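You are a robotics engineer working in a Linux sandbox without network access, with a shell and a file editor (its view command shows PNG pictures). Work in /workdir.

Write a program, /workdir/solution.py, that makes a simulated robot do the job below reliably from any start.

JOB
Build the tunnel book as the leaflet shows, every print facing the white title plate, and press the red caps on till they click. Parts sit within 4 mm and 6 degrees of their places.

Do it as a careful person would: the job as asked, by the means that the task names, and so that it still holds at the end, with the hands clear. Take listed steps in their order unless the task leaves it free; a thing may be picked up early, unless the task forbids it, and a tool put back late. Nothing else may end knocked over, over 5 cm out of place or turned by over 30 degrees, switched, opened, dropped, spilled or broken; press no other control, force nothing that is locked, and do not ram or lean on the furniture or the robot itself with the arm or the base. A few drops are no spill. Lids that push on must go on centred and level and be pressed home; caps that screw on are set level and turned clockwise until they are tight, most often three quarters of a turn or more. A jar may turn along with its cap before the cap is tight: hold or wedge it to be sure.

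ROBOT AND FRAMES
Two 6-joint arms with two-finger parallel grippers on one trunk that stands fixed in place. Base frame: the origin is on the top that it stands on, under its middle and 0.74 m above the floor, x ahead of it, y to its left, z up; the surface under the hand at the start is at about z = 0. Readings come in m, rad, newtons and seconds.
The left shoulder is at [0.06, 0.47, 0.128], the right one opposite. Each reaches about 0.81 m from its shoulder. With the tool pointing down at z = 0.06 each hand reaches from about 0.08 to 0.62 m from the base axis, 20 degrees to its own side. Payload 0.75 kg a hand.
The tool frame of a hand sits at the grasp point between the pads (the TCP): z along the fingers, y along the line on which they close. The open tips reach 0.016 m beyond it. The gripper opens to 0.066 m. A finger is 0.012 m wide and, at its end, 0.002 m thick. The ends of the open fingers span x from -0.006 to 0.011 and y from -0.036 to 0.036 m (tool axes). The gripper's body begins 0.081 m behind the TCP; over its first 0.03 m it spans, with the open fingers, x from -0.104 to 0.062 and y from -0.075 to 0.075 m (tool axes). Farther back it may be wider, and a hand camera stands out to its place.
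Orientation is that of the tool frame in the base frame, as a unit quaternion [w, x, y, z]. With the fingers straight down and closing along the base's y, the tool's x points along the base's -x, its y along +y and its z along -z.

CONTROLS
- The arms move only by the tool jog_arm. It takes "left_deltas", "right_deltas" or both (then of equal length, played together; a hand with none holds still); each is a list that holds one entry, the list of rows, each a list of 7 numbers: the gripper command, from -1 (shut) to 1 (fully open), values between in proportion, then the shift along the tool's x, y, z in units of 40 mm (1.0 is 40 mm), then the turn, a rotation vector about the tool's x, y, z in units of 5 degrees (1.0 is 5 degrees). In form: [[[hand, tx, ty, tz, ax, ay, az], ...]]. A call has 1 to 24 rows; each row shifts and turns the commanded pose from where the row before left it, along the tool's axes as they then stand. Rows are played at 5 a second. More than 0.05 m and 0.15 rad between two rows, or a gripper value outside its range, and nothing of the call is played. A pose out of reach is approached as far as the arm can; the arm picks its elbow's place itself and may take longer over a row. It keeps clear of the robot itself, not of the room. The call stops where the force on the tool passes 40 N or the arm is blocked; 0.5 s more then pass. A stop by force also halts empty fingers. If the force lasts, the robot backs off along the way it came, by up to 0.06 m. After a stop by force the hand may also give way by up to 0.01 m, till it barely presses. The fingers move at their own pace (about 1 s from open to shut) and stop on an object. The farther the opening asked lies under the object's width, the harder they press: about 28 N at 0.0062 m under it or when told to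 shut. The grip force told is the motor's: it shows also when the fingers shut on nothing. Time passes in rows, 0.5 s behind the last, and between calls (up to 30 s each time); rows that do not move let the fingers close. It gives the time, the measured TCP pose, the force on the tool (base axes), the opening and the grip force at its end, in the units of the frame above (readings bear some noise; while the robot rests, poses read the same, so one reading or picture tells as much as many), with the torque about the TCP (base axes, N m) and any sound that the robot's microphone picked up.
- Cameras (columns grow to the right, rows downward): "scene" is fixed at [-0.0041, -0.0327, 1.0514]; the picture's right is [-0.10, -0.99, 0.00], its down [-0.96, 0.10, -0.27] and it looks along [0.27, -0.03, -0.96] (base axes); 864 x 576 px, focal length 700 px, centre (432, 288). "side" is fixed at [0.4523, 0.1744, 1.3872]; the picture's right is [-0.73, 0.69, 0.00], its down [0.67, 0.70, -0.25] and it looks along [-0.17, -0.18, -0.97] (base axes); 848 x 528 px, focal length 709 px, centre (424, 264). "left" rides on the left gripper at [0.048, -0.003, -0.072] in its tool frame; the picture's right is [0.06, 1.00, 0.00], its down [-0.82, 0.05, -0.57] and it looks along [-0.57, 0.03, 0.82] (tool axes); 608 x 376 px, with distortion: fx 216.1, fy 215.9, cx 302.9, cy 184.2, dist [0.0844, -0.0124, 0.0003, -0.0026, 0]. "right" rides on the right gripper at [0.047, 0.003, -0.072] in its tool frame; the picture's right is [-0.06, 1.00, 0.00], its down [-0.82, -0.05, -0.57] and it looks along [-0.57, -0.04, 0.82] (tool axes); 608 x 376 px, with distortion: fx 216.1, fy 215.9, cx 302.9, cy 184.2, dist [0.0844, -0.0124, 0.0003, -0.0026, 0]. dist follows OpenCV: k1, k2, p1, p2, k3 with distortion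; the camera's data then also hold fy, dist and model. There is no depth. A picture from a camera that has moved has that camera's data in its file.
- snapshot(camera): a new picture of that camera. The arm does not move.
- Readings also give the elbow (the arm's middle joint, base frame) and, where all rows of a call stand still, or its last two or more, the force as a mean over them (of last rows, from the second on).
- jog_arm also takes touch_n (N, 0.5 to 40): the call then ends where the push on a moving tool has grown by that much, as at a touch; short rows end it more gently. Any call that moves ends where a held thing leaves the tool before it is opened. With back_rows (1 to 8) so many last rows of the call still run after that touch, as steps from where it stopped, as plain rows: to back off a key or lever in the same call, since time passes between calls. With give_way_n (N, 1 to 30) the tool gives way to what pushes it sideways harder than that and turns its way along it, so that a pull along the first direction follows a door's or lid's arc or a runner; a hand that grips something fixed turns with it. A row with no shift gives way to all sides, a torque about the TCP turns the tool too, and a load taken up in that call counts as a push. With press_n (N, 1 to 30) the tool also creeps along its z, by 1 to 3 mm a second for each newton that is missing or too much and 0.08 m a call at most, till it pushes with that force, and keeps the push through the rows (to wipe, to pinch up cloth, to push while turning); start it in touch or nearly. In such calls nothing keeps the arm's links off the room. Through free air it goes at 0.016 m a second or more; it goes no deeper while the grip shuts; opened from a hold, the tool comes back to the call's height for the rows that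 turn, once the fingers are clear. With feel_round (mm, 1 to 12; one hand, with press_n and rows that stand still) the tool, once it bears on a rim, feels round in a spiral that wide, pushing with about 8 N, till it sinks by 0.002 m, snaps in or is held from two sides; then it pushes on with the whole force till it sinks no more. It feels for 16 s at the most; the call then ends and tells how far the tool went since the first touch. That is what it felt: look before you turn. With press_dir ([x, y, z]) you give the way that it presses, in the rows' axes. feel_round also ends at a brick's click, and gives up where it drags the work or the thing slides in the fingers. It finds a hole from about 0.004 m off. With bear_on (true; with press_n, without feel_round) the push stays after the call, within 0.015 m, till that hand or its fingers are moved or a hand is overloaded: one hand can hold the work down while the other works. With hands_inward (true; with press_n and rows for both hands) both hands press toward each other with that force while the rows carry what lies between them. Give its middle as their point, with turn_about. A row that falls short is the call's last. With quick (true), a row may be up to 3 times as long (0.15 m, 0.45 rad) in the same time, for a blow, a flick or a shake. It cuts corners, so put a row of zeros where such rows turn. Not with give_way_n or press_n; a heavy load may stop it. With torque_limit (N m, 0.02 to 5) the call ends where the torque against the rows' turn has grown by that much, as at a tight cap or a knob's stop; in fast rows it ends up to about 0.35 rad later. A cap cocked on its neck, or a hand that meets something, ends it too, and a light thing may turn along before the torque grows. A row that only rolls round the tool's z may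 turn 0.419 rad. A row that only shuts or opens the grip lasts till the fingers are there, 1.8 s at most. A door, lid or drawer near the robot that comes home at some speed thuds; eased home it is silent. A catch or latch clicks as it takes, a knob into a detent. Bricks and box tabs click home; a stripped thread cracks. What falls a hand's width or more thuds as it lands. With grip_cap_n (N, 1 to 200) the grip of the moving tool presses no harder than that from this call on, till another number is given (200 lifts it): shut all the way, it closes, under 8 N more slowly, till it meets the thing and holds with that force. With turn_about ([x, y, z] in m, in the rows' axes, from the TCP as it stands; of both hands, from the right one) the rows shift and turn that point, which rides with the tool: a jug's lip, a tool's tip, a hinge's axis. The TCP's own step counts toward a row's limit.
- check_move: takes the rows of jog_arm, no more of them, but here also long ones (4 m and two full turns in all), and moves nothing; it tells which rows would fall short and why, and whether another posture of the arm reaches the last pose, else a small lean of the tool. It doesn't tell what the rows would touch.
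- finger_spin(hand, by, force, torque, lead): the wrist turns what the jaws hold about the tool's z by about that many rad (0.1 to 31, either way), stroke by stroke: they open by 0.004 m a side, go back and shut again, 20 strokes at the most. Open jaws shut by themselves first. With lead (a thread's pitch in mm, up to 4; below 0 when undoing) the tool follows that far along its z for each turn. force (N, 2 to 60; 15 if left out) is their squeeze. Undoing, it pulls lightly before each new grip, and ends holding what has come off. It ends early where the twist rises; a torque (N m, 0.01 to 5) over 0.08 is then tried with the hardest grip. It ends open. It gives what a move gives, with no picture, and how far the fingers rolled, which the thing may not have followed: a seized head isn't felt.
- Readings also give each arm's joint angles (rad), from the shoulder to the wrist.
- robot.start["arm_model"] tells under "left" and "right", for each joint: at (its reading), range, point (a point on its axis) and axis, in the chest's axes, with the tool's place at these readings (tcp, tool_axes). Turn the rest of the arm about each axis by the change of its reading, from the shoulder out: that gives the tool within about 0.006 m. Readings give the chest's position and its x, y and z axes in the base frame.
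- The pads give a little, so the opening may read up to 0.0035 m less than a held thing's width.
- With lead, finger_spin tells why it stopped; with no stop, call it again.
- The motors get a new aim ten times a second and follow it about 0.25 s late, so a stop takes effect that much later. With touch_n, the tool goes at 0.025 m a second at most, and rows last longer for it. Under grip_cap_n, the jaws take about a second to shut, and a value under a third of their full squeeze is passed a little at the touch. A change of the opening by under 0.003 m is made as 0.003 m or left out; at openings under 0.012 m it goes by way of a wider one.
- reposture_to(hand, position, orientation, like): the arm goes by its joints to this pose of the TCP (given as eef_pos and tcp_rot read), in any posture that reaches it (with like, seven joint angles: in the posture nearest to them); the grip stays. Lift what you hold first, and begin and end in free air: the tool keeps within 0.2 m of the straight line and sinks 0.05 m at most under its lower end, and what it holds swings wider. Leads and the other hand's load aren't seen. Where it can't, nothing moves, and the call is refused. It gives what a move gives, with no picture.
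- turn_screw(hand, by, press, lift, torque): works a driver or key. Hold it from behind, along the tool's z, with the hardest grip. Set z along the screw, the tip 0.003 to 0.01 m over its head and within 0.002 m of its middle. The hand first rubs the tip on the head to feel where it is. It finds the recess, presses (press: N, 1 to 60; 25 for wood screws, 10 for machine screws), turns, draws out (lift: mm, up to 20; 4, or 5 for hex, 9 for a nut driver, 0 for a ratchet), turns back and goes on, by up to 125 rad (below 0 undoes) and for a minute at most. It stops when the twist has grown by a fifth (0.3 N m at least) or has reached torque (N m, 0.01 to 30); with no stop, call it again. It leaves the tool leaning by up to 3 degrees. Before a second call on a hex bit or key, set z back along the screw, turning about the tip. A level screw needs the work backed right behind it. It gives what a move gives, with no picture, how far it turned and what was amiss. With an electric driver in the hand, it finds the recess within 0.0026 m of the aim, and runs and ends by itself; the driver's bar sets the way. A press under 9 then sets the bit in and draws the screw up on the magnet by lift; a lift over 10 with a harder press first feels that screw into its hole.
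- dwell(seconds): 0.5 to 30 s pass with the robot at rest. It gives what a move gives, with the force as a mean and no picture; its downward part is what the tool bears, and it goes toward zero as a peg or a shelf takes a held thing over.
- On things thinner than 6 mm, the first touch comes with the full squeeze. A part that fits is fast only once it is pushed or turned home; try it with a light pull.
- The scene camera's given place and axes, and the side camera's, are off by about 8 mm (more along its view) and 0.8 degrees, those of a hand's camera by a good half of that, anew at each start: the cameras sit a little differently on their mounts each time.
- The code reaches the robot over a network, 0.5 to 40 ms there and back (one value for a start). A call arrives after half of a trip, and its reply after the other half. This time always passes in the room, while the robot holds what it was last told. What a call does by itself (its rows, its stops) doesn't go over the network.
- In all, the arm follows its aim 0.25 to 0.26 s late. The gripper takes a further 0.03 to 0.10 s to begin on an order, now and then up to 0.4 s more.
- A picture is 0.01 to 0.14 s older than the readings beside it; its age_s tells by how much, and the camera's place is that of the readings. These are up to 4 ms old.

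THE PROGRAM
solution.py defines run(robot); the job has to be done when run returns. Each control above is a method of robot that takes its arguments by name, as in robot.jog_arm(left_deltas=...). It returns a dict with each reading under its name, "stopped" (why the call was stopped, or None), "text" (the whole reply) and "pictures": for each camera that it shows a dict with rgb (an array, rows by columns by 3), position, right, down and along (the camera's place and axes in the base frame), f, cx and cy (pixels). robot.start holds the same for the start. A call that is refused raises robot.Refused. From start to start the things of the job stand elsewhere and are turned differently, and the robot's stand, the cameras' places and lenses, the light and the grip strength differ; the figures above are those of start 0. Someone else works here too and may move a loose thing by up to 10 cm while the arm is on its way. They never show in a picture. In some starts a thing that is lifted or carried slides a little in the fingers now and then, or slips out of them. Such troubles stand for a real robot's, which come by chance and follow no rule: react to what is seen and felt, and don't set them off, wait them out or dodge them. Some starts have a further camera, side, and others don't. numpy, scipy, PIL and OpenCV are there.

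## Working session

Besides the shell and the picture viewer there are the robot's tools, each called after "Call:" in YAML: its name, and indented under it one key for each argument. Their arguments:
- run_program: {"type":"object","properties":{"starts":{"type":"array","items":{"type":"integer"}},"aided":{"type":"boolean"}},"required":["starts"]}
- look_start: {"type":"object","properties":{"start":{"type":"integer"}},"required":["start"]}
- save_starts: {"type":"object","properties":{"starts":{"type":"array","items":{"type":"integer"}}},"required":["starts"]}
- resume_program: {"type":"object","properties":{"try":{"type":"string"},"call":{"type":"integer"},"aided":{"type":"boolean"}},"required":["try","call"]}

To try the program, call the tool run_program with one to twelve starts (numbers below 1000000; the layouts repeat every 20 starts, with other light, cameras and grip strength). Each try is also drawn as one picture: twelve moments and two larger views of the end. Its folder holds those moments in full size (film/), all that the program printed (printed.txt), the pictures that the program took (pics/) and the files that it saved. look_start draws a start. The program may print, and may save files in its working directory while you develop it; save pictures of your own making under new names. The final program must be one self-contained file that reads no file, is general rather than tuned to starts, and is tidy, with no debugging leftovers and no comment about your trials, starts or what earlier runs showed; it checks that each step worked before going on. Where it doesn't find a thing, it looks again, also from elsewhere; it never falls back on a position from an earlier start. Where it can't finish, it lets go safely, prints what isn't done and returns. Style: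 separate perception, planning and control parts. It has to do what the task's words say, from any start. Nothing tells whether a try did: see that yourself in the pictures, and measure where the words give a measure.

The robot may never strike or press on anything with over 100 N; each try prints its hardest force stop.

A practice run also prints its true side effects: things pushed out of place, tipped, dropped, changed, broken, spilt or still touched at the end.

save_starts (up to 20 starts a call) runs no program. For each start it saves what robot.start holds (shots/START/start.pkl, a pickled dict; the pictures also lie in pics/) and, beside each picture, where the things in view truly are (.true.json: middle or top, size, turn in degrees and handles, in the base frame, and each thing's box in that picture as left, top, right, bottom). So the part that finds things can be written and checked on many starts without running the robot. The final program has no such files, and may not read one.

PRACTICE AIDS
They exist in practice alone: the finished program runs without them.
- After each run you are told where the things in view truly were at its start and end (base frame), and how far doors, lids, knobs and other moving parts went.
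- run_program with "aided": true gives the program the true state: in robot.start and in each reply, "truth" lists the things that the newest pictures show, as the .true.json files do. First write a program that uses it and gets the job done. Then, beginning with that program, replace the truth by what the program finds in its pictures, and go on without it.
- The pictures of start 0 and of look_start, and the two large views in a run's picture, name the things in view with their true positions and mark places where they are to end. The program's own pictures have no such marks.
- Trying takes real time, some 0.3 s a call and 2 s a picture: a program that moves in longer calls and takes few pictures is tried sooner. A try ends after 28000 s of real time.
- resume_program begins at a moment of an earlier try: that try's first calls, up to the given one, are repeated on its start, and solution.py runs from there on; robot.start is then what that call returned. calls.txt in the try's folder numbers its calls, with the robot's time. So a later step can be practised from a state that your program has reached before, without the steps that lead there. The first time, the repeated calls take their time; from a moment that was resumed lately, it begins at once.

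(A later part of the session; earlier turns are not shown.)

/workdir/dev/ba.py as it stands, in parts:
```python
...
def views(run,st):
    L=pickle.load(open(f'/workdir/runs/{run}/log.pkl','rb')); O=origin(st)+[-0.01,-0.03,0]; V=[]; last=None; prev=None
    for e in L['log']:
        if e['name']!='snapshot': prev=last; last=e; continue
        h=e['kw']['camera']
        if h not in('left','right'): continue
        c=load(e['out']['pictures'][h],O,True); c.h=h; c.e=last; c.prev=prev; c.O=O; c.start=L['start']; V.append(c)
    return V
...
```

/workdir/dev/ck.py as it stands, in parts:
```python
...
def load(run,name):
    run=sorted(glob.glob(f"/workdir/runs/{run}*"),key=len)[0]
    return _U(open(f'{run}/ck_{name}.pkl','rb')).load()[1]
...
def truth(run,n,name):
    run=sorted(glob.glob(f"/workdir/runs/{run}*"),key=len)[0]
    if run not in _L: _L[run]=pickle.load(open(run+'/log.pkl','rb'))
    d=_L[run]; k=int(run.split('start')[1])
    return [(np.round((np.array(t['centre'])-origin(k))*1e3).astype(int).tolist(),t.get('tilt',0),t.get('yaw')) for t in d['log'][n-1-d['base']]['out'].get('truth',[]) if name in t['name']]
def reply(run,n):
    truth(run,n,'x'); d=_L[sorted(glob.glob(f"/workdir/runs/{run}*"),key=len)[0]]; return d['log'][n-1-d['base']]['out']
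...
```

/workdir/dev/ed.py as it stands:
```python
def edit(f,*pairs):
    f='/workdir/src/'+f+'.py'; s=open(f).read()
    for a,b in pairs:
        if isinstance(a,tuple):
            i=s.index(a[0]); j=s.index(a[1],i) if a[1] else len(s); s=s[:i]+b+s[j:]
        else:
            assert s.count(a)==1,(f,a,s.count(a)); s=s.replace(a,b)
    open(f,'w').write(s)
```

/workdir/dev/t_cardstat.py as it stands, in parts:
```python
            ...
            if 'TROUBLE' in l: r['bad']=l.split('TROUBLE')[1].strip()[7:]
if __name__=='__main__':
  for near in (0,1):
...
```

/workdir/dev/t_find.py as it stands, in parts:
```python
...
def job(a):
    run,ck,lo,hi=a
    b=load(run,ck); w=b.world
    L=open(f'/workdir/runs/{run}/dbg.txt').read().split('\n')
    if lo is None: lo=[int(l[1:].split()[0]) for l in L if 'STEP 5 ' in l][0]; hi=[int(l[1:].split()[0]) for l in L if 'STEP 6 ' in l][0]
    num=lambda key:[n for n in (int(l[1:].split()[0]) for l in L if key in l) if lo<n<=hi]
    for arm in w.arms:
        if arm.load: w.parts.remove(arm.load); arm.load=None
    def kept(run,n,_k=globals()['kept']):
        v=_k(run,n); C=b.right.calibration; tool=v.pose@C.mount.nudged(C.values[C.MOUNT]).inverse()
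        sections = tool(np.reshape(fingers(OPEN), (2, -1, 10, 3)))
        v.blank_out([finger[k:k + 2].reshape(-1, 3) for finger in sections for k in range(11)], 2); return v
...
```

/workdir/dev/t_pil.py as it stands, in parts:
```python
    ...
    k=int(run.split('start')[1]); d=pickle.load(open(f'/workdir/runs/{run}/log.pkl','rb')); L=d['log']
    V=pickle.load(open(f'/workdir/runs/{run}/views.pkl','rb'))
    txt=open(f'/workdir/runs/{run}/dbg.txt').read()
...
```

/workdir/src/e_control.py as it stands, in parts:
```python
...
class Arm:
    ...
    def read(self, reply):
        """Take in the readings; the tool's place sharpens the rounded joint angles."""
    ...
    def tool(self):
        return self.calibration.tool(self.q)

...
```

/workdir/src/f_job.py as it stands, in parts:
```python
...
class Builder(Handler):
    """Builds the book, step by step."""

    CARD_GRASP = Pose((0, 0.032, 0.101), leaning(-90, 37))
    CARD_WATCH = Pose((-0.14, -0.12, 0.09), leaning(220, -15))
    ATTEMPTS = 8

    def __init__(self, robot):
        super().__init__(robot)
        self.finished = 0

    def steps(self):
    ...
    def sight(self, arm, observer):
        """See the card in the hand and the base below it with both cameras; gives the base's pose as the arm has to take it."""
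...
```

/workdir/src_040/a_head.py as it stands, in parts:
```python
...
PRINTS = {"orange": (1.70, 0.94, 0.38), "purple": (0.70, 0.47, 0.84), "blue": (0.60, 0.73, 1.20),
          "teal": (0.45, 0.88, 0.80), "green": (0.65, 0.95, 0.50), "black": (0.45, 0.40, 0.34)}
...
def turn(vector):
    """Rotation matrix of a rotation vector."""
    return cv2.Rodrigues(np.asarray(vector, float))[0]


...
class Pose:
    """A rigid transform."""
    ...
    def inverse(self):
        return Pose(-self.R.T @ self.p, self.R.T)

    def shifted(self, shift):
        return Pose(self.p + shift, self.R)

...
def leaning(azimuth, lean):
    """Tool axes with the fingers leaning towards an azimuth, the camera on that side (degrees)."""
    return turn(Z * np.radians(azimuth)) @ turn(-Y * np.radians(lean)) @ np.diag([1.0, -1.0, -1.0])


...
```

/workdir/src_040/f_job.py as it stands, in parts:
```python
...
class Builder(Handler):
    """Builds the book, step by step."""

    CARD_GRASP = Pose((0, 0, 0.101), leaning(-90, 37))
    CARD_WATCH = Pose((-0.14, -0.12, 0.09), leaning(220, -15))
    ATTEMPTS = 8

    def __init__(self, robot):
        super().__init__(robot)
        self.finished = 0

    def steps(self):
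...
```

```bash
cd /workdir && cat src/d_plan.py
```

```text
# ======================================================================================
# Planning: the hand's shape, what stands in its way, and paths between poses
# ======================================================================================

OPEN, NEARLY_SHUT, TIP = 0.066, 0.003, 0.016
HAND_BLOCKS = [((-0.030, -0.075, -0.105), (0.030, 0.075, -0.075)), ((-0.030, -0.030, -0.230), (0.030, 0.030, -0.105)),
               ((0.030, -0.014, -0.095), (0.062, 0.014, -0.062)), ((-0.108, -0.024, -0.137), (-0.030, 0.024, -0.096))]
FINGER_SECTIONS = [(TIP, -0.006, 0.006, 0.002), (-0.05, -0.007, 0.028, 0.020), (-0.075, -0.008, 0.020, 0.025)]
LINK_RADIUS = 0.035
LEAFLET = moved(Pose((0.21, 0, 0), turn(0.5 * Y)), box_between((0, -0.22, 0), (0.15, 0.22, 0.33)))
WALLS = [((-1.0, -0.7, 0), (1.0, -0.6, 1.5)), ((0.37, -1.0, 0), (0.5, 1.0, 1.5))]
TRUNK = [((-0.052, -0.052, 0), (0.052, 0.052, 0.05)), ((-0.05, -0.042, 0), (0.042, 0.042, 0.11)),
         ((-0.15, -0.03, 0), (0.03, 0.03, 1.1)), ((-0.02, 0.40, 0), (0.13, 0.54, 0.2)), ((-0.02, -0.54, 0), (0.13, -0.40, 0.2))]


def lattice(low, high, spacing):
    """Points on the faces of a block."""
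    axes = [np.linspace(a, b, int(np.ceil((b - a) / spacing)) + 1) for a, b in zip(low, high)]
    points = np.stack(np.meshgrid(*axes, indexing="ij"), -1).reshape(-1, 3)
    return points[((points == low) | (points == high)).any(1)]


def finger_points():
    """Points on the finger of the +y side, when shut; its sections give z, both ends in x, and the thickness."""
    depths, *sizes = np.array(FINGER_SECTIONS[::-1]).T
    sections = [(z, *(np.interp(z, depths, size) for size in sizes)) for z in np.arange(TIP, depths[0], -0.006)]
    return np.array([(x, y, z) for z, back, front, thickness in sections
                     for x in np.linspace(back, front, 5) for y in (0, thickness)])


FINGER, HAND = finger_points(), np.concatenate([lattice(*block, 0.013) for block in HAND_BLOCKS])


def fingers(opening):
    return [(FINGER + Y * opening / 2) * (1, side, 1) for side in (-1, 1)]


def hand_points(opening):
    return np.concatenate(fingers(opening) + [HAND])


def link_boxes(calibration, q):
    """The upper arm and the forearm."""
    joints = calibration.kit().inverse()(calibration.chain.frames(q)[1][[1, 2, 4]])
    boxes = []
    for a, b in zip(joints, joints[1:]):
        along = unit(b - a)
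        across = unit(np.cross(Z, along))
        half = np.array([np.linalg.norm(b - a) / 2, 0, 0]) + LINK_RADIUS
        boxes.append(Box(Pose((a + b) / 2, np.c_[along, across, np.cross(along, across)]), half))
    return boxes


def arm_boxes(calibration, q):
    blocks = HAND_BLOCKS + [((-0.028, -0.055, -0.075), (0.028, 0.055, TIP))]
    return link_boxes(calibration, q) + [moved(calibration.tool(q), box_between(*block)) for block in blocks]


def gap(points, boxes, limit=0.05):
    """The least distance from any of the points to any of the boxes, up to a limit."""
    least = limit
    for pose, half in boxes:
        beyond = np.abs((points - pose.p) @ pose.R) - half
        farthest = np.maximum(np.maximum(beyond[:, 0], beyond[:, 1]), beyond[:, 2])
        near = farthest < least
        if near.any():
            least = min(least, (np.linalg.norm(np.maximum(beyond[near], 0), axis=1) + np.minimum(farthest[near], 0)).min())
    return least


def joint_line(q0, q1, pace=0.08):
    count = int(np.abs((q1 - q0) / (1, 1, 1, 1.6, 1.6, 1.6)).max() / pace) + 1
    return [q0 + (q1 - q0) * k / count for k in range(1, count + 1)]


def tool_line(calibration, q, goal, pace=0.025):
    """Joint angles along a straight move of the tool, or None."""
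    start = calibration.tool(q)
    step = start.step_to(goal)
    count = int(max(np.linalg.norm(step[:3]), 0.25 * np.linalg.norm(step[3:])) / pace) + 1
    path = []
    for k in range(1, count + 1):
        before, q = q, calibration.solve(start.nudged(step * k / count), q)
        if q is None or np.abs(q - before).max() > 1:
            return None
        path.append(q)
    return path


class Part:
    """A piece of the kit, and where it was last seen."""

    def __init__(self, kind, pose, name=None):
        self.kind, self.pose, self.name = kind, pose, name or kind
        self.built = self.snapped = self.pressed = False

    def box(self):
        return moved(self.pose, box_between(*BLOCKS[self.kind]))

    def middle(self):
        return self.box().pose.p

    def points(self):
        return lattice(*BLOCKS[self.kind], 0.01)


class World:
    """What stands where, as boxes in the kit frame, and in which poses the arms have failed at the step in hand."""

    def __init__(self, arms):
        self.arms = arms
        self.setbacks = []
        self.parts = [Part("card", Pose((x, RACK_Y, FLOOR_Z))) for x in RACK_X]
        self.parts += [Part("pillar", Pose((x, HOLDER_Y, FLOOR_Z))) for x in np.roll(HOLDER_X, -1)]

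    def other(self, arm):
        return self.arms[arm is self.arms[0]]

    def nearest_arm(self, place):
        return self.arms[int(place[1] < 0)]

    def caution(self, arm, tool):
        """A factor that is less than 1 for a tool pose like those that have failed."""
        steps = [tool.step_to(failed) / np.repeat((0.03, 0.5), 3) for each, failed in self.setbacks if each is arm]
        return np.prod([1 - 0.35 * np.exp(-step @ step) for step in steps])

    def of_kind(self, kind, built):
        return [part for part in self.parts if part.kind == kind and part.built == built]

    def standing(self, arm, *without):
        """The fixtures, the walls, the trunk and the parts that no hand holds."""
        absent = without + tuple(arm.load for arm in self.arms)
        tops = [box_between((*low[:2], high[2] - 0.0002), high) for low, high in (BASE, HOLDER, RACK)]
        return ([box_between(*block) for block in (FENCE, BASE, HOLDER, RACK, *WALLS)] + tops + [LEAFLET]
                + [moved(arm.calibration.kit().inverse(), box_between(*block)) for block in TRUNK]
                + [part.box() for part in self.parts if part not in absent])

    def around(self, arm, *without):
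        """All that may be in the way of an arm or its camera, but for board and table."""
        other = self.other(arm)
        return self.standing(arm, *without) + arm_boxes(other.calibration, other.q)

    def empty(self, kind, places):
        """Those slots (x) or holes (x, y) of the base in which no part stands."""
        taken = [part.pose.p for part in self.of_kind(kind, True)]
        return [place for place in places if all(np.abs(p[:np.size(place)] - place).max() > 0.01 for p in taken)]


SUNK_FLOORS = [moved(Pose(-0.004 * Z), box) for box in FLOORS]
FINISHED_BOOK = box_between((-0.086, -0.084, 0), (0.086, 0.084, CAP_Z + CAP_HEIGHT))


class Room:
    """The free room of one arm with what it carries, among a set of obstacles."""

    LINK = lattice((-1, -1, -1), (1, 1, 1), 0.7)

    def __init__(self, calibration, points, obstacles):
        self.calibration, self.points, self.obstacles = calibration, points, obstacles + FLOORS

    def clearances(self, q):
        """How far hand, load and forearm are from each obstacle."""
        forearm = link_boxes(self.calibration, q)[1]
        points = np.r_[self.calibration.tool(q)(self.points), forearm.pose(self.LINK * forearm.half)]
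        return np.array([gap(points, [box], 0.025) for box in self.obstacles])

    def clearance(self, q):
        return self.clearances(q).min()

    def free(self, path, least):
        """Whether all postures of a path keep their distances."""
        return all((self.clearances(q) >= least).all() for q in path)

    def open_between(self, a, b, least):
        return self.free(joint_line(a, b, 0.035), least)

    def raised(self, q, lift):
        """A path up by so much, drawn in towards the shoulder if the arm's reach needs it."""
        tool = self.calibration.tool(q)
        inward = unit((self.calibration.kit().inverse()(self.calibration.chain.points[0]) - tool.p) * (1, 1, 0))
        for back in (0, 0.4, 0.8):
            path = tool_line(self.calibration, q, tool.shifted(lift * (Z + back * inward))) if lift else [q]
            if path:
                return path
        return None

    def over_the_top(self, start, goal, least):
        """The lowest way up, across and down, as three legs; or None."""
        heights = [self.calibration.tool(q).p[2] for q in (start, goal)]
        for level in (0, 0.08, 0.13, 0.18, 0.215, 0.25, 0.29, 0.34):
            up, down = (self.raised(q, max(0, level - height)) for q, height in zip((start, goal), heights))
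            if not (up and down and self.free(up + down, np.minimum(least, 0.6 * max(least.min(), 0.003)))):
                continue
            aloft = np.minimum(self.clearances(up[-1]), self.clearances(down[-1])) - 0.002
            if (aloft > np.where(least > 0, 0.01 if level else 0.018, least - 0.002)).all():
                if self.open_between(up[-1], down[-1], np.minimum(0.02, aloft)):
                    return [up, joint_line(up[-1], down[-1]), down[-2::-1] + [goal]]
        return None

    def detour(self, start, goal, least):
        """A way by random postures, grown from both ends until they meet; or None."""
        chance = np.random.default_rng(0)
        trees = [[[start]], [[goal]]]
        for count in range(800):
            tree, far = trees[count % 2], trees[1 - count % 2]
            route = tree[chance.integers(len(tree))]
            q = route[-1] + chance.normal(size=6) * chance.choice((0.05, 0.15, 0.3))
            tool = self.calibration.tool(q)
            if not (self.calibration.chain.allows(q) and tool.p[2] < 0.4 and tool.R[2, 2] < -0.5
                    and self.free([q], least + 0.003) and self.open_between(route[-1], q, least)):
                continue
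            tree.append(route + [q])
            nearest = min(far, key=lambda other: np.abs(other[-1] - q).sum())
            if self.open_between(q, nearest[-1], least):
                stops = (tree[-1] + nearest[::-1])[::1 - 2 * (count % 2)]
                legs = []
                while len(stops) > 1:
                    k = max(k for k in range(1, len(stops)) if k == 1 or self.open_between(stops[0], stops[k], least))
                    legs.append(joint_line(stops[0], stops[k], 0.04))
                    stops = stops[k:]
                return legs
        return None

    def path(self, start, goal):
        """Joint angles from one posture to another, with a halt at each corner; or None.

        The way may come close only to those obstacles that are close at one of its ends.
        """
        least = np.minimum(0.013, np.minimum(self.clearances(start), self.clearances(goal))) - 0.001
        legs = (self.over_the_top(start, goal, least) or self.detour(start, goal, least)
                or self.detour(start, goal, np.minimum(least, 0.004)))
        return legs and [q for leg in legs for q in leg + leg[-1:] * (len(leg) > 1)]


def upward(tool):
    """The way up that keeps each finger in its own plane."""
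    return unit(Z - tool.R[2, 1] * tool.R[:, 1])


def ease(arm, tool, opening, obstacles, rise=0.04):
    """How comfortably an arm holds its tool at a pose and rises from it: 1 at best, 0 where it can't."""
    upright = (-tool.R[2, 2] - 0.5) / 0.2
    if upright < 0.1:
        return 0.0
    q = arm.calibration.solve(tool)
    top = q if q is None else arm.calibration.solve(tool.shifted(rise * Z), q)
    if top is None or abs(top[5] - q[5]) > 1:
        return 0.0
    tips = tool(np.concatenate(fingers(opening)))
    if gap(tips, FLOORS) < 0.0005:
        return 0.0
    tips = np.concatenate([tips + lift * rise * upward(tool) for lift in (0, 0.5, 1)])
    body = Room(arm.calibration, HAND, obstacles)
    return max(0.0, min(1.0, gap(tips, obstacles + SUNK_FLOORS) / 0.0055, min(body.clearance(q), body.clearance(top)) / 0.016,
                        upright, (top[2] - 0.2) / 0.35, (3.1 - abs(q[5])) / 0.25, min(map(arm.chain.leeway, (q, top))) / 0.2))


def viewpoints(arm, part, azimuths, obstacles):
    """Tool poses from which the camera looks down on a part, above the fingers in its picture; the best first."""
    found, target, everything = [], part.middle(), obstacles + [part.box()]
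    distance = 0.12 if part.kind == "cap" else 0.14
    for farther, lean in [(farther, lean) for farther in (0, 0.04, 0.09) for lean in (10, 25, 40)]:
        for azimuth in azimuths:
            axes = leaning(azimuth, lean)
            sight = axes @ arm.calibration.mount.R @ unit((0, -0.47, 1))
            eye = target - (distance + farther) * sight
            tool = Pose(eye - axes @ arm.calibration.mount.p, axes)
            if not hidden(eye, target[None], obstacles)[0] and (part.kind != "pillar" or abs(sight @ part.pose.R[:, 2]) < 0.96):
                if ease(arm, tool, OPEN, everything, 0) > 0.9 and gap(tool(hand_points(OPEN)), everything + FLOORS) > 0.012:
                    roll = abs(arm.calibration.solve(tool)[5] - arm.q[5])
                    askew = abs(heading(azimuth) @ part.pose.R[:, 0]) * (part.kind == "rail")
                    found.append((25 * farther + lean / 15 + 0.2 * roll + 3 * askew, tool))
        if len(found) > 3:
            break
    return [tool for _, tool in sorted(found, key=lambda option: option[0])]


def fingertip(arm, point, obstacles, way=np.zeros(3)):
    """The easiest pose in which the nearly shut fingers stand on a point and can draw it along a way; with its ease."""
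    options = []
    for lean in (0, 15, 30):
        for axes in (leaning(azimuth, lean) for azimuth in range(0, 360, 20)):
            tool = Pose(point - axes @ (0.004 * -np.sign(lean), 0, TIP), axes)
            value = min(ease(arm, pose, NEARLY_SHUT, obstacles, 0.025) for pose in (tool, tool.shifted(way)))
            roll = abs(arm.calibration.solve(tool)[5] - arm.q[5]) if value else 0
            options.append((min(value, 0.7) - 0.01 * lean - 0.02 * roll, value, tool))
    return max(options, key=lambda option: option[0])[1:]


def hovers(arm, point, axes, offset):
    """Poses of the load from which a point shows beside it, at about an offset in its axes.

    For each distance there is a choice of poses, in which the hand leans ever farther out to reach.
    """
    across = unit(np.cross(point - arm.shoulder, Z))
    leans = [turn(across * angle) @ axes for angle in np.radians((0, 12, 24))]
    return [[Pose(point - leaned @ (np.array(offset) * (farther, farther, 1)), leaned) for leaned in leans]
            for farther in (1.0, 1.25, 0.85)]


# --------------------------------------------------------------------------------------
# Grasps, and transfers of the loose parts
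# --------------------------------------------------------------------------------------

WIDTHS = {"card": 2 * CARD_HALF[0], "pillar": 2 * PILLAR_RADIUS, "rail": 2 * RAIL_HALF[1], "cap": 2 * CAP_RADIUS}
OPENINGS = {"card": 0.020, "pillar": 0.032, "rail": 0.044, "cap": 0.030}
RISES = {"card": 0.04, "pillar": 0.10, "rail": 0.04, "cap": 0.04}
SPINS = {kind: [Pose(R=turn(Z * angle)) for angle in np.radians(np.arange(0, 360, pace))]
         for kind, pace in (("pillar", 15), ("rail", 180), ("cap", 20))}
Transfer = namedtuple("Transfer", "ease arm part grasp source place")


def tip_grasp(lean, along=0.0, spare=0.002):
    """The tool's pose on a low part that it holds by its fingertips, which end just above the part's bottom."""
    axes = leaning(0, lean)
    height = spare + 0.004 * abs(axes[2, 2]) + 0.006 * abs(axes[2, 0]) if abs(lean) < 45 else 0.008
    return Pose((along, 0, height) - axes[:, 2] * (TIP - 0.004), axes)


def stem_grasp(lean, depth):
    """The tool's pose low on a pillar, whose axis passes so far beyond the TCP; the camera sees the foot from the side."""
    axes = leaning(0, -lean)
    return Pose(0.038 * Z - depth * axes[:, 2], axes)


def drag_direction(arm, place, tilt, obstacles):
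    """The way in which to tilt and drag a pillar at its hole: as nearly round the shoulder as there is room for."""
    radial = unit((place.p - arm.shoulder) * (1, 1, 0))
    points = arm.shape()
    points = points[(place @ arm.held.inverse())(points)[:, 2] > place.p[2] + 0.02]

    def room(angle):
        tilted = Pose((*place.p[:2], BASE_Z), turn(np.cross(Z, turn(Z * angle) @ radial) * tilt) @ place.R)
        tool = tilted @ arm.held.inverse()
        q = arm.calibration.solve(tool, arm.q)
        return -1 if q is None else min(0.006, Room(arm.calibration, points, obstacles).clearance(q)) - 0.003 * abs(np.cos(angle))

    return turn(Z * max(np.radians((90, -90, 65, -65, 115, -115)), key=room)) @ radial


FITTING_GRASPS = {"pillar": [stem_grasp(35, 0.006)], "rail": [tip_grasp(lean) for lean in (0, 15, 30)],
                  "cap": [tip_grasp(lean, spare=0.003) for lean in (0, 15, 25, 35)]}
CARRYING_GRASPS = {"pillar": FITTING_GRASPS["pillar"] + [stem_grasp(lean, 0.014) for lean in (45, -45, 90)],
                   "rail": [tip_grasp(lean, along, spare) for spare in (0.002, 0.004) for along in (0, 0.025, -0.025)
                            for lean in (0, 15, 30, -15)],
                   "cap": [tip_grasp(lean) for lean in (0, 20, 35, -20, 50, -50, 60, 140, -140, 90, 70, 110, 180)]}


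class Mover:
    """Works out how a loose part gets to its seat: at once, or by way of a place on the table in front of the board."""

    GOOD, FAIR = 0.85, 0.3

    def __init__(self, world, part):
        self.world, self.part, self.kind = world, part, part.kind
        self.known = {}

    def best(self, arm, grasp, poses, extra=()):
        """The easiest of some poses of the part for a grasp, with its ease."""
        key = (arm.side, id(grasp), len(extra), np.array([np.c_[pose.R, pose.p] for pose in poses]).tobytes())
            bearers = self.world.of_kind("pillar", True) + self.world.of_kind("rail", True) if poses[0].p[2] > RAIL_Z + 0.004 else []
            obstacles = self.world.standing(arm, self.part, *bearers) + list(extra)
            level = [pose for pose in poses if self.kind == "rail" or abs(pose.R[2, 1]) < 0.1]
            eases = [ease(arm, pose @ grasp, OPENINGS[self.kind], obstacles, RISES[self.kind])
                     * self.world.caution(arm, pose @ grasp) for pose in level]
            rolls = [abs(arm.calibration.solve(pose @ grasp)[5]) if value else 0 for pose, value in zip(level, eases)]
            slants = [abs(np.sin(2 * np.arccos(np.clip(pose.R[2, 2], -1, 1)))) for pose in level]
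            choice = np.argmax(eases - 0.01 * np.array(rolls) - 0.3 * np.array(slants)) if level else None
            self.known[key] = (eases[choice], level[choice]) if level else (0.0, None)

    def transfer(self, grasps, source, places, extra=(), arms=None):
        """The first good transfer by either arm from a pose to one of the places, else the best that is fair."""
        fair = []
        for grasp in grasps:
            for arm in sorted(arms or self.world.arms, key=lambda arm: np.linalg.norm(arm.shoulder - places[0].p)):
                taking, spun = self.best(arm, grasp, [source @ spin for spin in SPINS[self.kind]], extra)
                if taking >= self.FAIR:
                    giving, place = self.best(arm, grasp, places)
                    fair.append(Transfer(min(taking, giving), arm, self.part, grasp, spun, place))
                    if fair[-1].ease >= self.GOOD:
                        return fair[-1]
        return max((transfer for transfer in fair if transfer.ease >= self.FAIR), key=lambda t: t.ease, default=None)

    def direct(self, source, seat, extra=()):
        """A transfer to a seat, by the steadier hand there: that of the seat's own side."""
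        if source.R[2, 2] < 0.998:
            return None
        places = [seat @ spin for spin in SPINS[self.kind]]
        return self.transfer(FITTING_GRASPS[self.kind], source, places, extra, [self.world.nearest_arm(seat.p)])

    def spots(self):
        """Free places for the part on the table in front of the board."""
        arm = self.world.arms[0]
        obstacles = self.world.standing(arm, self.part) + [box_between(*BOARD)]
        middle = arm.calibration.kit().inverse().p[1]
        if self.kind == "rail":
            spots = [Pose((x, middle + y, 0), turn(Z * np.pi / 2)) for y in (0.03, 0.06, 0, 0.09, -0.04, -0.08, -0.15)
                     for x in (-0.185, -0.2, -0.175)]
        else:
            spots = [Pose((x, middle + y, 0)) for y in (-0.13, -0.17, 0.15, 0.19, 0.11, -0.09, -0.05, 0.05, 0, -0.21)
                     for x in (-0.185, -0.225)]
        return [spot for spot in spots if gap(spot(self.part.points()), obstacles) > 0.017]

    def settings(self, rest):
        """Poses in which to let go of the part so that it comes to rest as given."""
        tilts = np.radians((0, 10, -10, 18, -18) if self.kind == "cap" else (0,))
        return [(rest @ spin @ Pose(R=turn(Y * tilt))).shifted(Z * (0.0005 + 0.01 * abs(tilt)))
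                for tilt in tilts for spin in SPINS[self.kind]]

    def deposit(self, arm, preferred):
        """A pose in which an arm can put down the part as it sits in its hand: a preferred one, or any on the table."""
        grasp, choices = arm.held.inverse(), [[pose] for pose in preferred]
        choices += [self.settings(spot) for spot in self.spots()]
        if self.kind == "cap":
            choices += [self.settings(resting(self.kind, spot.p, heading(azimuth))) for spot in self.spots()[:3]
                        for azimuth in range(0, 360, 45)]
        options = (self.best(arm, grasp, poses) for poses in choices)
        return next((pose for value, pose in options if value >= 0.5 * self.FAIR), None)

    def relay(self, seat):
        """A transfer that brings the part nearer to a pose from which it can be fitted; or None."""
        grasps, source = CARRYING_GRASPS[self.kind], self.part.pose
        spots = [spot for spot in self.spots() if np.linalg.norm(spot.p - source.p) > 0.01 or source.R[2, 2] < 0.9]
        for least in (self.GOOD, self.FAIR):
            for spot in spots:
                there = self.transfer(grasps, source, self.settings(spot))
                onward = there and self.direct(spot, seat)
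                if onward and onward.ease >= least:
                    return there
        if source.R[2, 2] > 0.9 or self.kind == "rail":
            return next(filter(None, (self.transfer(grasps, source, self.settings(spot)) for spot in spots)), None)
        for spot in spots:
            for azimuth in range(0, 360, 45):
                lying = resting(self.kind, spot.p, heading(azimuth))
                there = self.transfer(grasps, source, self.settings(lying))
                onward = there and self.transfer(grasps, lying, self.settings(spot))
                if onward and onward.ease >= self.GOOD:
                    return there
        return None

    def pull(self):
        """How a fingertip on its top can draw the part to where it has more room: arm, tool pose and way; or None."""
        middle, points = self.part.middle(), self.part.pose(self.part.points())
        top = middle + Z * (1 - entry(middle + Z, -Z, self.part.box()))
        obstacles = self.world.standing(self.world.arms[0], self.part)
        walls = obstacles + [box_between(*BOARD)] * int(middle[2] < FLOOR_Z)
        front = unit(np.array([-0.15, -0.1, middle[2]]) - middle)

        def room(way):
            return sum(gap(points + share * way, walls, 0.02) for share in (0.3, 1)) + 0.2 * way @ front

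        for way in sorted((0.03 * heading(azimuth) for azimuth in range(0, 360, 30)), key=room, reverse=True)[:4]:
            for arm in sorted(self.world.arms, key=lambda arm: np.linalg.norm(arm.shoulder - middle)):
                value, tool = fingertip(arm, top, self.world.standing(arm, self.part), way)
                if value > 0.5 * self.FAIR:
                    return arm, tool, way
        return None
```

```bash
cd /workdir && python3 dev/t_cardstat.py 039 040 | cut -c1-260
```

```text
far  0 16 bad 0 z0  41.8±0.4 n   2.8±1.8 peck x   0.1±0.7 y  -5.2±2.0 z  -4.9±1.2 drag y  -0.7±0.4 lev y   0.6±0.8 pivot  -0.8±0.7
far  1 16 bad 0 z0  41.3±0.4 n   2.7±1.0 peck x  -0.2±0.7 y  -3.6±1.1 z  -5.4±1.3 drag y  -1.1±0.7 lev y   0.8±0.9 pivot  -1.3±1.0
far  2 16 bad 1 z0  41.1±0.5 n   3.2±2.5 peck x  -0.2±0.8 y  -3.7±1.3 z  -5.6±1.6 drag y  -1.2±0.6 lev y   0.6±0.6 pivot  -0.7±0.9
far  3 16 bad 1 z0  40.9±0.4 n   3.4±1.6 peck x  -0.7±1.4 y  -4.1±1.9 z  -5.4±1.1 drag y  -0.9±0.6 lev y   0.8±0.6 pivot  -1.6±1.3
far  4 16 bad 2 z0  40.9±0.4 n   3.4±1.9 peck x  -0.7±1.1 y  -4.7±1.4 z  -4.8±1.1 drag y  -0.3±0.8 lev y   1.0±0.8 pivot  -2.3±1.0
far  5 16 bad 0 z0  41.1±0.3 n   3.5±2.4 peck x  -0.4±1.1 y  -5.0±2.1 z  -4.4±1.0 drag y  -0.1±0.9 lev y   0.6±1.2 pivot  -2.3±2.3
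near 0 8 bad 0 z0  41.5±0.2 n   1.5±0.7 peck x   0.5±0.9 y  -3.2±1.2 z  -4.8±0.4 drag y  -0.3±0.7 lev y   0.9±0.8 pivot  -1.4±0.8
near 1 8 bad 0 z0  41.3±0.5 n   2.5±1.7 peck x   0.0±0.9 y  -3.3±0.9 z  -5.0±1.1 drag y  -0.6±0.7 lev y   0.8±0.7 pivot  -1.5±0.5
near 2 8 bad 1 z0  41.2±0.4 n   3.8±4.1 peck x   0.5±0.7 y  -3.6±1.8 z  -5.1±1.5 drag y  -0.6±0.5 lev y   0.7±0.7 pivot  -0.9±1.3
near 3 8 bad 1 z0  41.0±0.4 n   3.6±2.9 peck x  -0.4±0.8 y  -3.6±1.9 z  -5.3±1.0 drag y  -0.9±0.4 lev y   0.5±0.7 pivot  -1.4±0.8
near 4 8 bad 2 z0  40.8±0.2 n   4.5±3.6 peck x  -0.9±0.5 y  -3.1±1.0 z  -5.2±0.7 drag y  -0.2±1.3 lev y   1.2±1.0 pivot  -2.9±1.4
near 5 8 bad 6 z0  40.7±0.6 n   3.8±2.2 peck x   0.0±0.6 y  -4.2±2.3 z  -4.8±0.8 drag y   0.7±0.9 lev y  -0.8±1.0 pivot  -0.4±0.9
039_start24 5 didn't find i 0.6:40.9 0.6:40.1 -0.5:39.5 -0.6:39.1 deeper [-0.  -7.  -4.6] 
039_start30 4 didn't find i 3.8:41.0 4.0:40.9 4.2:41.8 3.1:40.9 2.1:40.8 1.3:40.3 0.9:40.5 -0.2:39.6 -2.1:40.6 4.1:40.4 4.3:40.0 3.0:39.8 2.0:39.2 deeper [ 2.2 -9.3 -5.4] 
039_start35 3 didn't find i 6.0:40.3 5.2:40.1 4.8:39.3 deeper [  5.2 -11.2  -3.9] 
039_start36 5 wasn't grippe 4.3:40.9 4.1:40.9 3.5:40.8 3.0:40.8 1.4:40.6 1.1:40.5 -0.2:39.5 -0.8:38.6 deeper [-1.3 -7.6 -9.4] [-0.6 -2.2 -5.3 -0.3 -1.  -3.6]
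040_start43 4 didn't find i 3.9:40.5 3.8:40.4 3.8:39.8 2.5:39.4 0.8:39.0 deeper [  1.6 -10.   -5. ] 
040_start44 2 didn't find i 2.9:40.9 1.4:40.5 -0.3:37.8 deeper [ 1.  -2.9 -5. ] 
040_start44 3 didn't find i 3.9:41.7 2.7:41.4 4.1:41.2 1.6:41.1 1.2:40.7 0.8:40.7 0.3:40.1 -0.5:39.7 -0.5:39.0 deeper [ 2.1 -9.6 -4.7] 
040_start44 5 didn't find i 3.3:41.0 2.8:40.6 1.7:40.1 3.8:39.4 deeper [ 5.4 -9.4 -3.8] 
040_start45 2 didn't find i 2.8:40.2 2.3:40.0 1.4:39.1 deeper [ 1.9 -8.4 -4.5] 
040_start50 5 didn't enter  -0.1:36.3 deeper [-0.6 -5.3 -9. ] [-0.8 -2.2 -6.4 -0.1 -0.9 -3.2]
040_start53 4 didn't find i 2.7:40.9 2.4:40.4 2.0:39.7 1.0:39.3 deeper [ 0.8 -9.7 -4.7] 
040_start54 4 didn't find i 1.5:40.7 2.8:39.6 0.6:39.5 0.7:38.9 deeper [  0.5 -10.4  -4.6] 
040_start54 5 didn't find i 3.3:41.2 1.4:41.3 0.5:40.1 0.4:40.0 -0.5:38.2 deeper [-0.1 -4.6 -5.2] 
040_start56 5 didn't find i 3.7:39.4 2.4:39.3 deeper [  3.3 -10.5  -4.5] 
```

```bash
cd /workdir && cat dev/t_slide3.py; cat dev/ck.py; cat dev/z_dev.py
```

```text
exec(open('/workdir/dev/ck.py').read())
import sys
# true slide of held things relative to the tool since the grip, and the error of the in-hand estimate
for d in sorted(sum([glob.glob(f'/workdir/runs/{p}*') for p in sys.argv[1:]],[])):
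    run=d.split('/')[-1]; V=pickle.load(open(d+'/views.pkl','rb')); out=[]
    for l in open(d+'/dbg.txt'):
        if 'in hand' in l:
            n=int(l[1:].split()[0]); v=V[n]; k=v['kind']; P=Pose(*v['part']); c=P(np.mean(BLOCKS[k],0))*1e3
            T=[np.array(t[0]) for t in truth(run,n,k)]
            if not T: continue
            t=min(T,key=lambda t:np.linalg.norm(t-c)); a=np.array(re.findall(r'\[([-\d. e]+)\]',l[l.index('in hand'):])[0].split(),float)
            e=c-t
            if abs(e[2])>3.2 and np.linalg.norm(e)<25: out.append(f'{k}@{n} seen{a[2]:.0f} err{e[2]:.0f} {l.split()[4]}/{l.split()[5]};')
    _L.clear()
    if out: print(run,*out)
exec(open('/workdir/dev/lib.py').read())
for _f in ('e_control','f_job'):
    exec(compile(open(f'/workdir/src/{_f}.py').read(), _f, 'exec'))
def dbg(*a): print(*a)
def keep(*a,**k): pass
class _U(pickle.Unpickler):
    def persistent_load(s,k): return None if k=='robot' else globals()[k[6:]]
def load(run,name):
    run=sorted(glob.glob(f"/workdir/runs/{run}*"),key=len)[0]
    return _U(open(f'{run}/ck_{name}.pkl','rb')).load()[1]
def show(run,ns,cols=2,scale=1.5,crop=None,out='a',gamma=0.8):
    ims=[]
    for n in ns:
        v=kept(run,n); c=Canvas(v,scale,crop,gamma)
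        if 'part' in v.more:
            P=v.more['part']; c.dots(P(OUTLINES[v.more['kind']](P.inverse()(v.pose.p)).points),r=1 if scale>2 else 0)
        ims.append(c.im)
    mont(ims,cols,f'/workdir/v/{out}.png',1.0,ns)
def origin(k):
    k%=20
    return np.array([0.335-0.05*(k in (4,10,14,16)), -0.03+(-0.05 if k in (2,15) else 0 if k in (0,10,19) else 0.05),0])
_L={}
def truth(run,n,name):
    run=sorted(glob.glob(f"/workdir/runs/{run}*"),key=len)[0]
    if run not in _L: _L[run]=pickle.load(open(run+'/log.pkl','rb'))
    d=_L[run]; k=int(run.split('start')[1])
    return [(np.round((np.array(t['centre'])-origin(k))*1e3).astype(int).tolist(),t.get('tilt',0),t.get('yaw')) for t in d['log'][n-1-d['base']]['out'].get('truth',[]) if name in t['name']]
def reply(run,n):
    truth(run,n,'x'); d=_L[sorted(glob.glob(f"/workdir/runs/{run}*"),key=len)[0]]; return d['log'][n-1-d['base']]['out']
def trace(run,ck,side,lo,hi,name,sel=slice(None)):
    a=getattr(load(run,ck),side); a.work=None
    for n in range(lo,hi+1):
        r=reply(run,n)
        if side+'_joint angles' in r:
            a.read(r); print(n,r['time'],np.round(a.tool.p*1e3,1),a.tool.R[:,2],r[side+'_opening'],r[side+'_ft_force'],*re.findall("heard: .*",r['text']),truth(run,n,name)[sel])


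# ---------------------------------------------------------------- development wrapper
import pickle, time, sys, traceback, io, os
class Recorder:
    def __init__(s, robot):
        s._r = robot; s.start = robot.start; s.Refused = robot.Refused; s.log = []; s.base = 0; s.time = 0.0
    def __getattr__(s, name):
        def call(**kw):
            try: out = getattr(s._r, name)(**kw)
            except s.Refused as e:
                s.log.append(dict(name=name, kw=kw, refused=str(e))); raise
            keep = dict(out); keep['pictures'] = {c: {k: v for k, v in p.items() if k != 'rgb'} for c, p in out.get('pictures', {}).items()}
            s.log.append(dict(name=name, kw=kw, out=keep)); s.time = out.get('time', s.time)
            for c, p in out.get('pictures', {}).items():
                os.makedirs('im', exist_ok=True); cv2.imwrite('im/%04d.png' % ncall(), np.asarray(p['rgb'])[..., ::-1])
            return out
        return call
    def save(s):
        pickle.dump(dict(start=s.start, log=s.log, base=s.base), open('log.pkl', 'wb'))
_LOG = []; _REC = [None]; _VIEWS = {}
def ncall(): return _REC[0].base + len(_REC[0].log)
def dbg(*a):
    _LOG.append(f'[{ncall()} {_REC[0].time:.0f}s] ' + ' '.join(np.array2string(x, precision=1, suppress_small=True, max_line_width=250) if isinstance(x, np.ndarray) else f'{x:.2f}' if isinstance(x, float) else str(x) for x in a))
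def keep(view, **more):
    _VIEWS[ncall()] = dict(p=view.pose.p, R=view.pose.R, focal=view.focal, centre=view.centre, lens=view.lens, **{k: (v.p, v.R) if isinstance(v, Pose) else v for k, v in more.items()})
class _P(pickle.Pickler):
    def persistent_id(s, o):
        if isinstance(o, Recorder): return 'robot'
        if isinstance(o, type) and globals().get(o.__name__) is o and o.__module__ == __name__: return 'class ' + o.__name__
class _U(pickle.Unpickler):
    def persistent_load(s, k): return _REC[0] if k == 'robot' else globals()[k[6:]]
def checkpoint(name, obj):
    dbg('CHECKPOINT', name, ncall())
    with open(f'ck_{name}.pkl', 'wb') as f: _P(f).dump((ncall(), obj))
def fixup(B):
    for p in B.world.parts: p.__dict__.setdefault("snapped", False); p.__dict__.setdefault("pressed", p.snapped)
    for a in B.world.arms: a.__dict__.setdefault("work", None)
def restore():
    with open(RESUME, 'rb') as f: _REC[0].base, obj = _U(f).load()
    fixup(obj); return obj
_inner = run
def run(robot):
    r = Recorder(robot); _REC[0] = r
    try: _inner(r)
    except BaseException:
        dbg(traceback.format_exc()); print("EXC")
    finally:
        r.save(); open('dbg.txt', 'w').write('\n'.join(_LOG) + '\n'); pickle.dump(_VIEWS, open('views.pkl', 'wb'))
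```

```bash
cd /workdir && python3 - <<'E'
exec(open('/workdir/dev/ed.py').read())
edit('f_job',("Pose((0, 0.032, 0.101)","Pose((0, 0, 0.101)"))
E
cat > dev/t_cardfit.py <<'E'
exec(open('/workdir/dev/ck.py').read())
import sys,time
from multiprocessing import Pool
def dbg(*a): pass
class Fake:
    def __init__(s,run,n): s.run,s.n=run,n
    def snapshot(s,camera):
        n=s.n-(camera=='left'); p=dict(reply(s.run,n)['pictures'][camera]); p['rgb']=cv2.imread(f'/workdir/runs/{s.run}/im/{n:04d}.png')[...,::-1]
        return dict(pictures={camera:p})
def cases(run):
    V=pickle.load(open(f'/workdir/runs/{run}/views.pkl','rb')); s=None; out=[]
    for l in open(f'/workdir/runs/{run}/dbg.txt'):
        if 'STEP' in l: s=int(l.split()[3]) if l.split()[-1]=='0' else None
        if 'in hand' in l and s and 7<=s<=12:
            out.append((s,int(l[1:].split()[0]))); s=None
    return V,out
def one(run):
    V,C=cases(run); rng=np.random.default_rng(1); res=[]
    for s,n in C:
        B=load(run,s); a=B.left
        for e in B.world.arms: e.work=None; e.read(reply(run,n)); e.robot=Fake(run,n)
        a.load=next(p for p in B.world.parts if p.name==list(PRINTS)[s-7])
        P=Pose(*V[n]['part']); t=min((np.array(t[0]) for t in truth(run,n,'card')),key=lambda t:np.linalg.norm(t-P(Z*0.0525)*1e3))
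        if run<'041': guesses=[Pose(a.tool.p,turn(X*np.radians(r))).shifted(Z*d/1e3)@Pose(-a.tool.p)@P for d,r in ((0,0),(5,0),(8,rng.normal()*3),(13,rng.normal()*6))]
        else: guesses=[a.tool@Pose((0,0.032,0.101),leaning(-90,37)).inverse()]
        for k,g in enumerate(guesses):
            a.held=a.tool.inverse()@g; t0=time.time(); B.sight(a,B.right); Q=a.tool@a.held
            res.append((run,s,k,np.abs(Q([Y*0.055,-Y*0.055])-P([Y*0.055,-Y*0.055])).max()*1e3,(Q(Z*0.0525)*1e3-t),time.time()-t0))
    return res
if __name__=='__main__':
    runs=[d.split('/')[-1] for d in sorted(sum([glob.glob(f'/workdir/runs/{p}*') for p in sys.argv[1:]],[]))]
    R=sum(Pool(6).map(one,runs),[])
    for k in range(4):
        G=[r for r in R if r[2]==k and r[0]<'041']
        if G: print(k,len(G),'>1',sum(r[3]>1 for r in G),'>2',sum(r[3]>2 for r in G),'>4',sum(r[3]>4 for r in G),'t',np.mean([r[5] for r in G]).round(1),[(r[0][-2:],r[1]-7,round(r[3])) for r in G if r[3]>2][:14])
    print([(r[0][-2:],r[1]-7,r[4].round().tolist()) for r in R if r[0]>='041' and abs(r[4][2])>3])
E
nproc; time OMP_NUM_THREADS=1 python3 dev/t_cardfit.py 040 041
```

```text
2multiprocessing.pool.RemoteTraceback: 
"""
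Traceback (most recent call last):
  File "/workdir/dev/t_cardfit.py", line 21, in one
    for e in B.world.arms: e.work=None; e.read(reply(run,n)); e.robot=Fake(run,n)
                                        ~~~~~~^^^^^^^^^^^^^^
  File "e_control", line 33, in read
    for k in range(4):
                     ^
KeyError: 'left_joint angles'
"""

The above exception was the direct cause of the following exception:

Traceback (most recent call last):
  File "/workdir/dev/t_cardfit.py", line 32, in <module>
    R=sum(Pool(6).map(one,runs),[])
          ~~~~~~~~~~~^^^^^^^^^^
KeyError: 'left_joint angles'

real	0m0.884s
user	0m1.044s
sys	0m0.228s
```

```bash
cd /workdir && sed -i 's/e.read(reply(run,n)); e.robot/e.read(reply(run,n-2)); e.robot/; s/Pool(6)/Pool(2)/' dev/t_cardfit.py; time OMP_NUM_THREADS=1 python3 dev/t_cardfit.py 040 041 2>&1 | tail
```

```text
Traceback (most recent call last):
  File "/workdir/dev/t_cardfit.py", line 32, in <module>
    R=sum(Pool(2).map(one,runs),[])
          ~~~~~~~~~~~^^^^^^^^^^
KeyError: 'left'
real	0m58.683s
user	1m41.857s
sys	0m12.413s
```

```bash
cd /workdir && sed -i "s/        B=load(run,s); a=B.left/        if 'right' not in reply(run,n)['pictures'] or 'left' not in reply(run,n-1)['pictures']: continue\n        B=load(run,s); a=B.left/" dev/t_cardfit.py; time OMP_NUM_THREADS=1 python3 dev/t_cardfit.py 040 041 2>&1 | tail
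```

```text
0 72 >1 3 >2 2 >4 1 t 0.1 [('45', 3, 5), ('49', 3, 2)]
1 72 >1 14 >2 5 >4 2 t 0.2 [('44', 3, 5), ('45', 3, 5), ('49', 0, 2), ('50', 3, 3), ('57', 5, 2)]
2 72 >1 16 >2 8 >4 4 t 0.4 [('42', 2, 4), ('43', 2, 2), ('44', 3, 5), ('45', 3, 5), ('49', 0, 2), ('54', 0, 5), ('54', 1, 4), ('56', 3, 7)]
3 72 >1 40 >2 35 >4 31 t 0.8 [('42', 2, 3), ('43', 0, 12), ('44', 3, 5), ('45', 1, 15), ('45', 2, 14), ('45', 3, 5), ('45', 4, 11), ('47', 0, 10), ('47', 2, 9), ('49', 0, 7), ('49', 2, 3), ('49', 3, 8), ('49', 4, 6), ('50', 0, 10)]
[('44', 5, [-1.0, -0.0, 3.0]), ('53', 3, [1.0, 2.0, 5.0]), ('56', 2, [1.0, 2.0, 13.0])]
real	0m58.990s
user	1m42.879s
sys	0m13.324s
```

```bash
cd /workdir && python3 - <<'E'
exec(open('/workdir/dev/t_cardfit.py').read().split("if __name__")[0])
V,C=cases('040_start45'); print(C)
ims=[]
for s,n in C[2:4]:
    for m in (n-1,n):
        im=cv2.imread(f'runs/040_start45/im/{m:04d}.png'); ims.append(cv2.resize(im,None,fx=1.5,fy=1.5,interpolation=cv2.INTER_CUBIC))
cv2.imwrite('v/a.png',np.vstack([np.hstack(ims[:2]),np.hstack(ims[2:])]))
E
```

```text
[(7, 163), (8, 192), (9, 216), (10, 249), (11, 284), (12, 307)]
```

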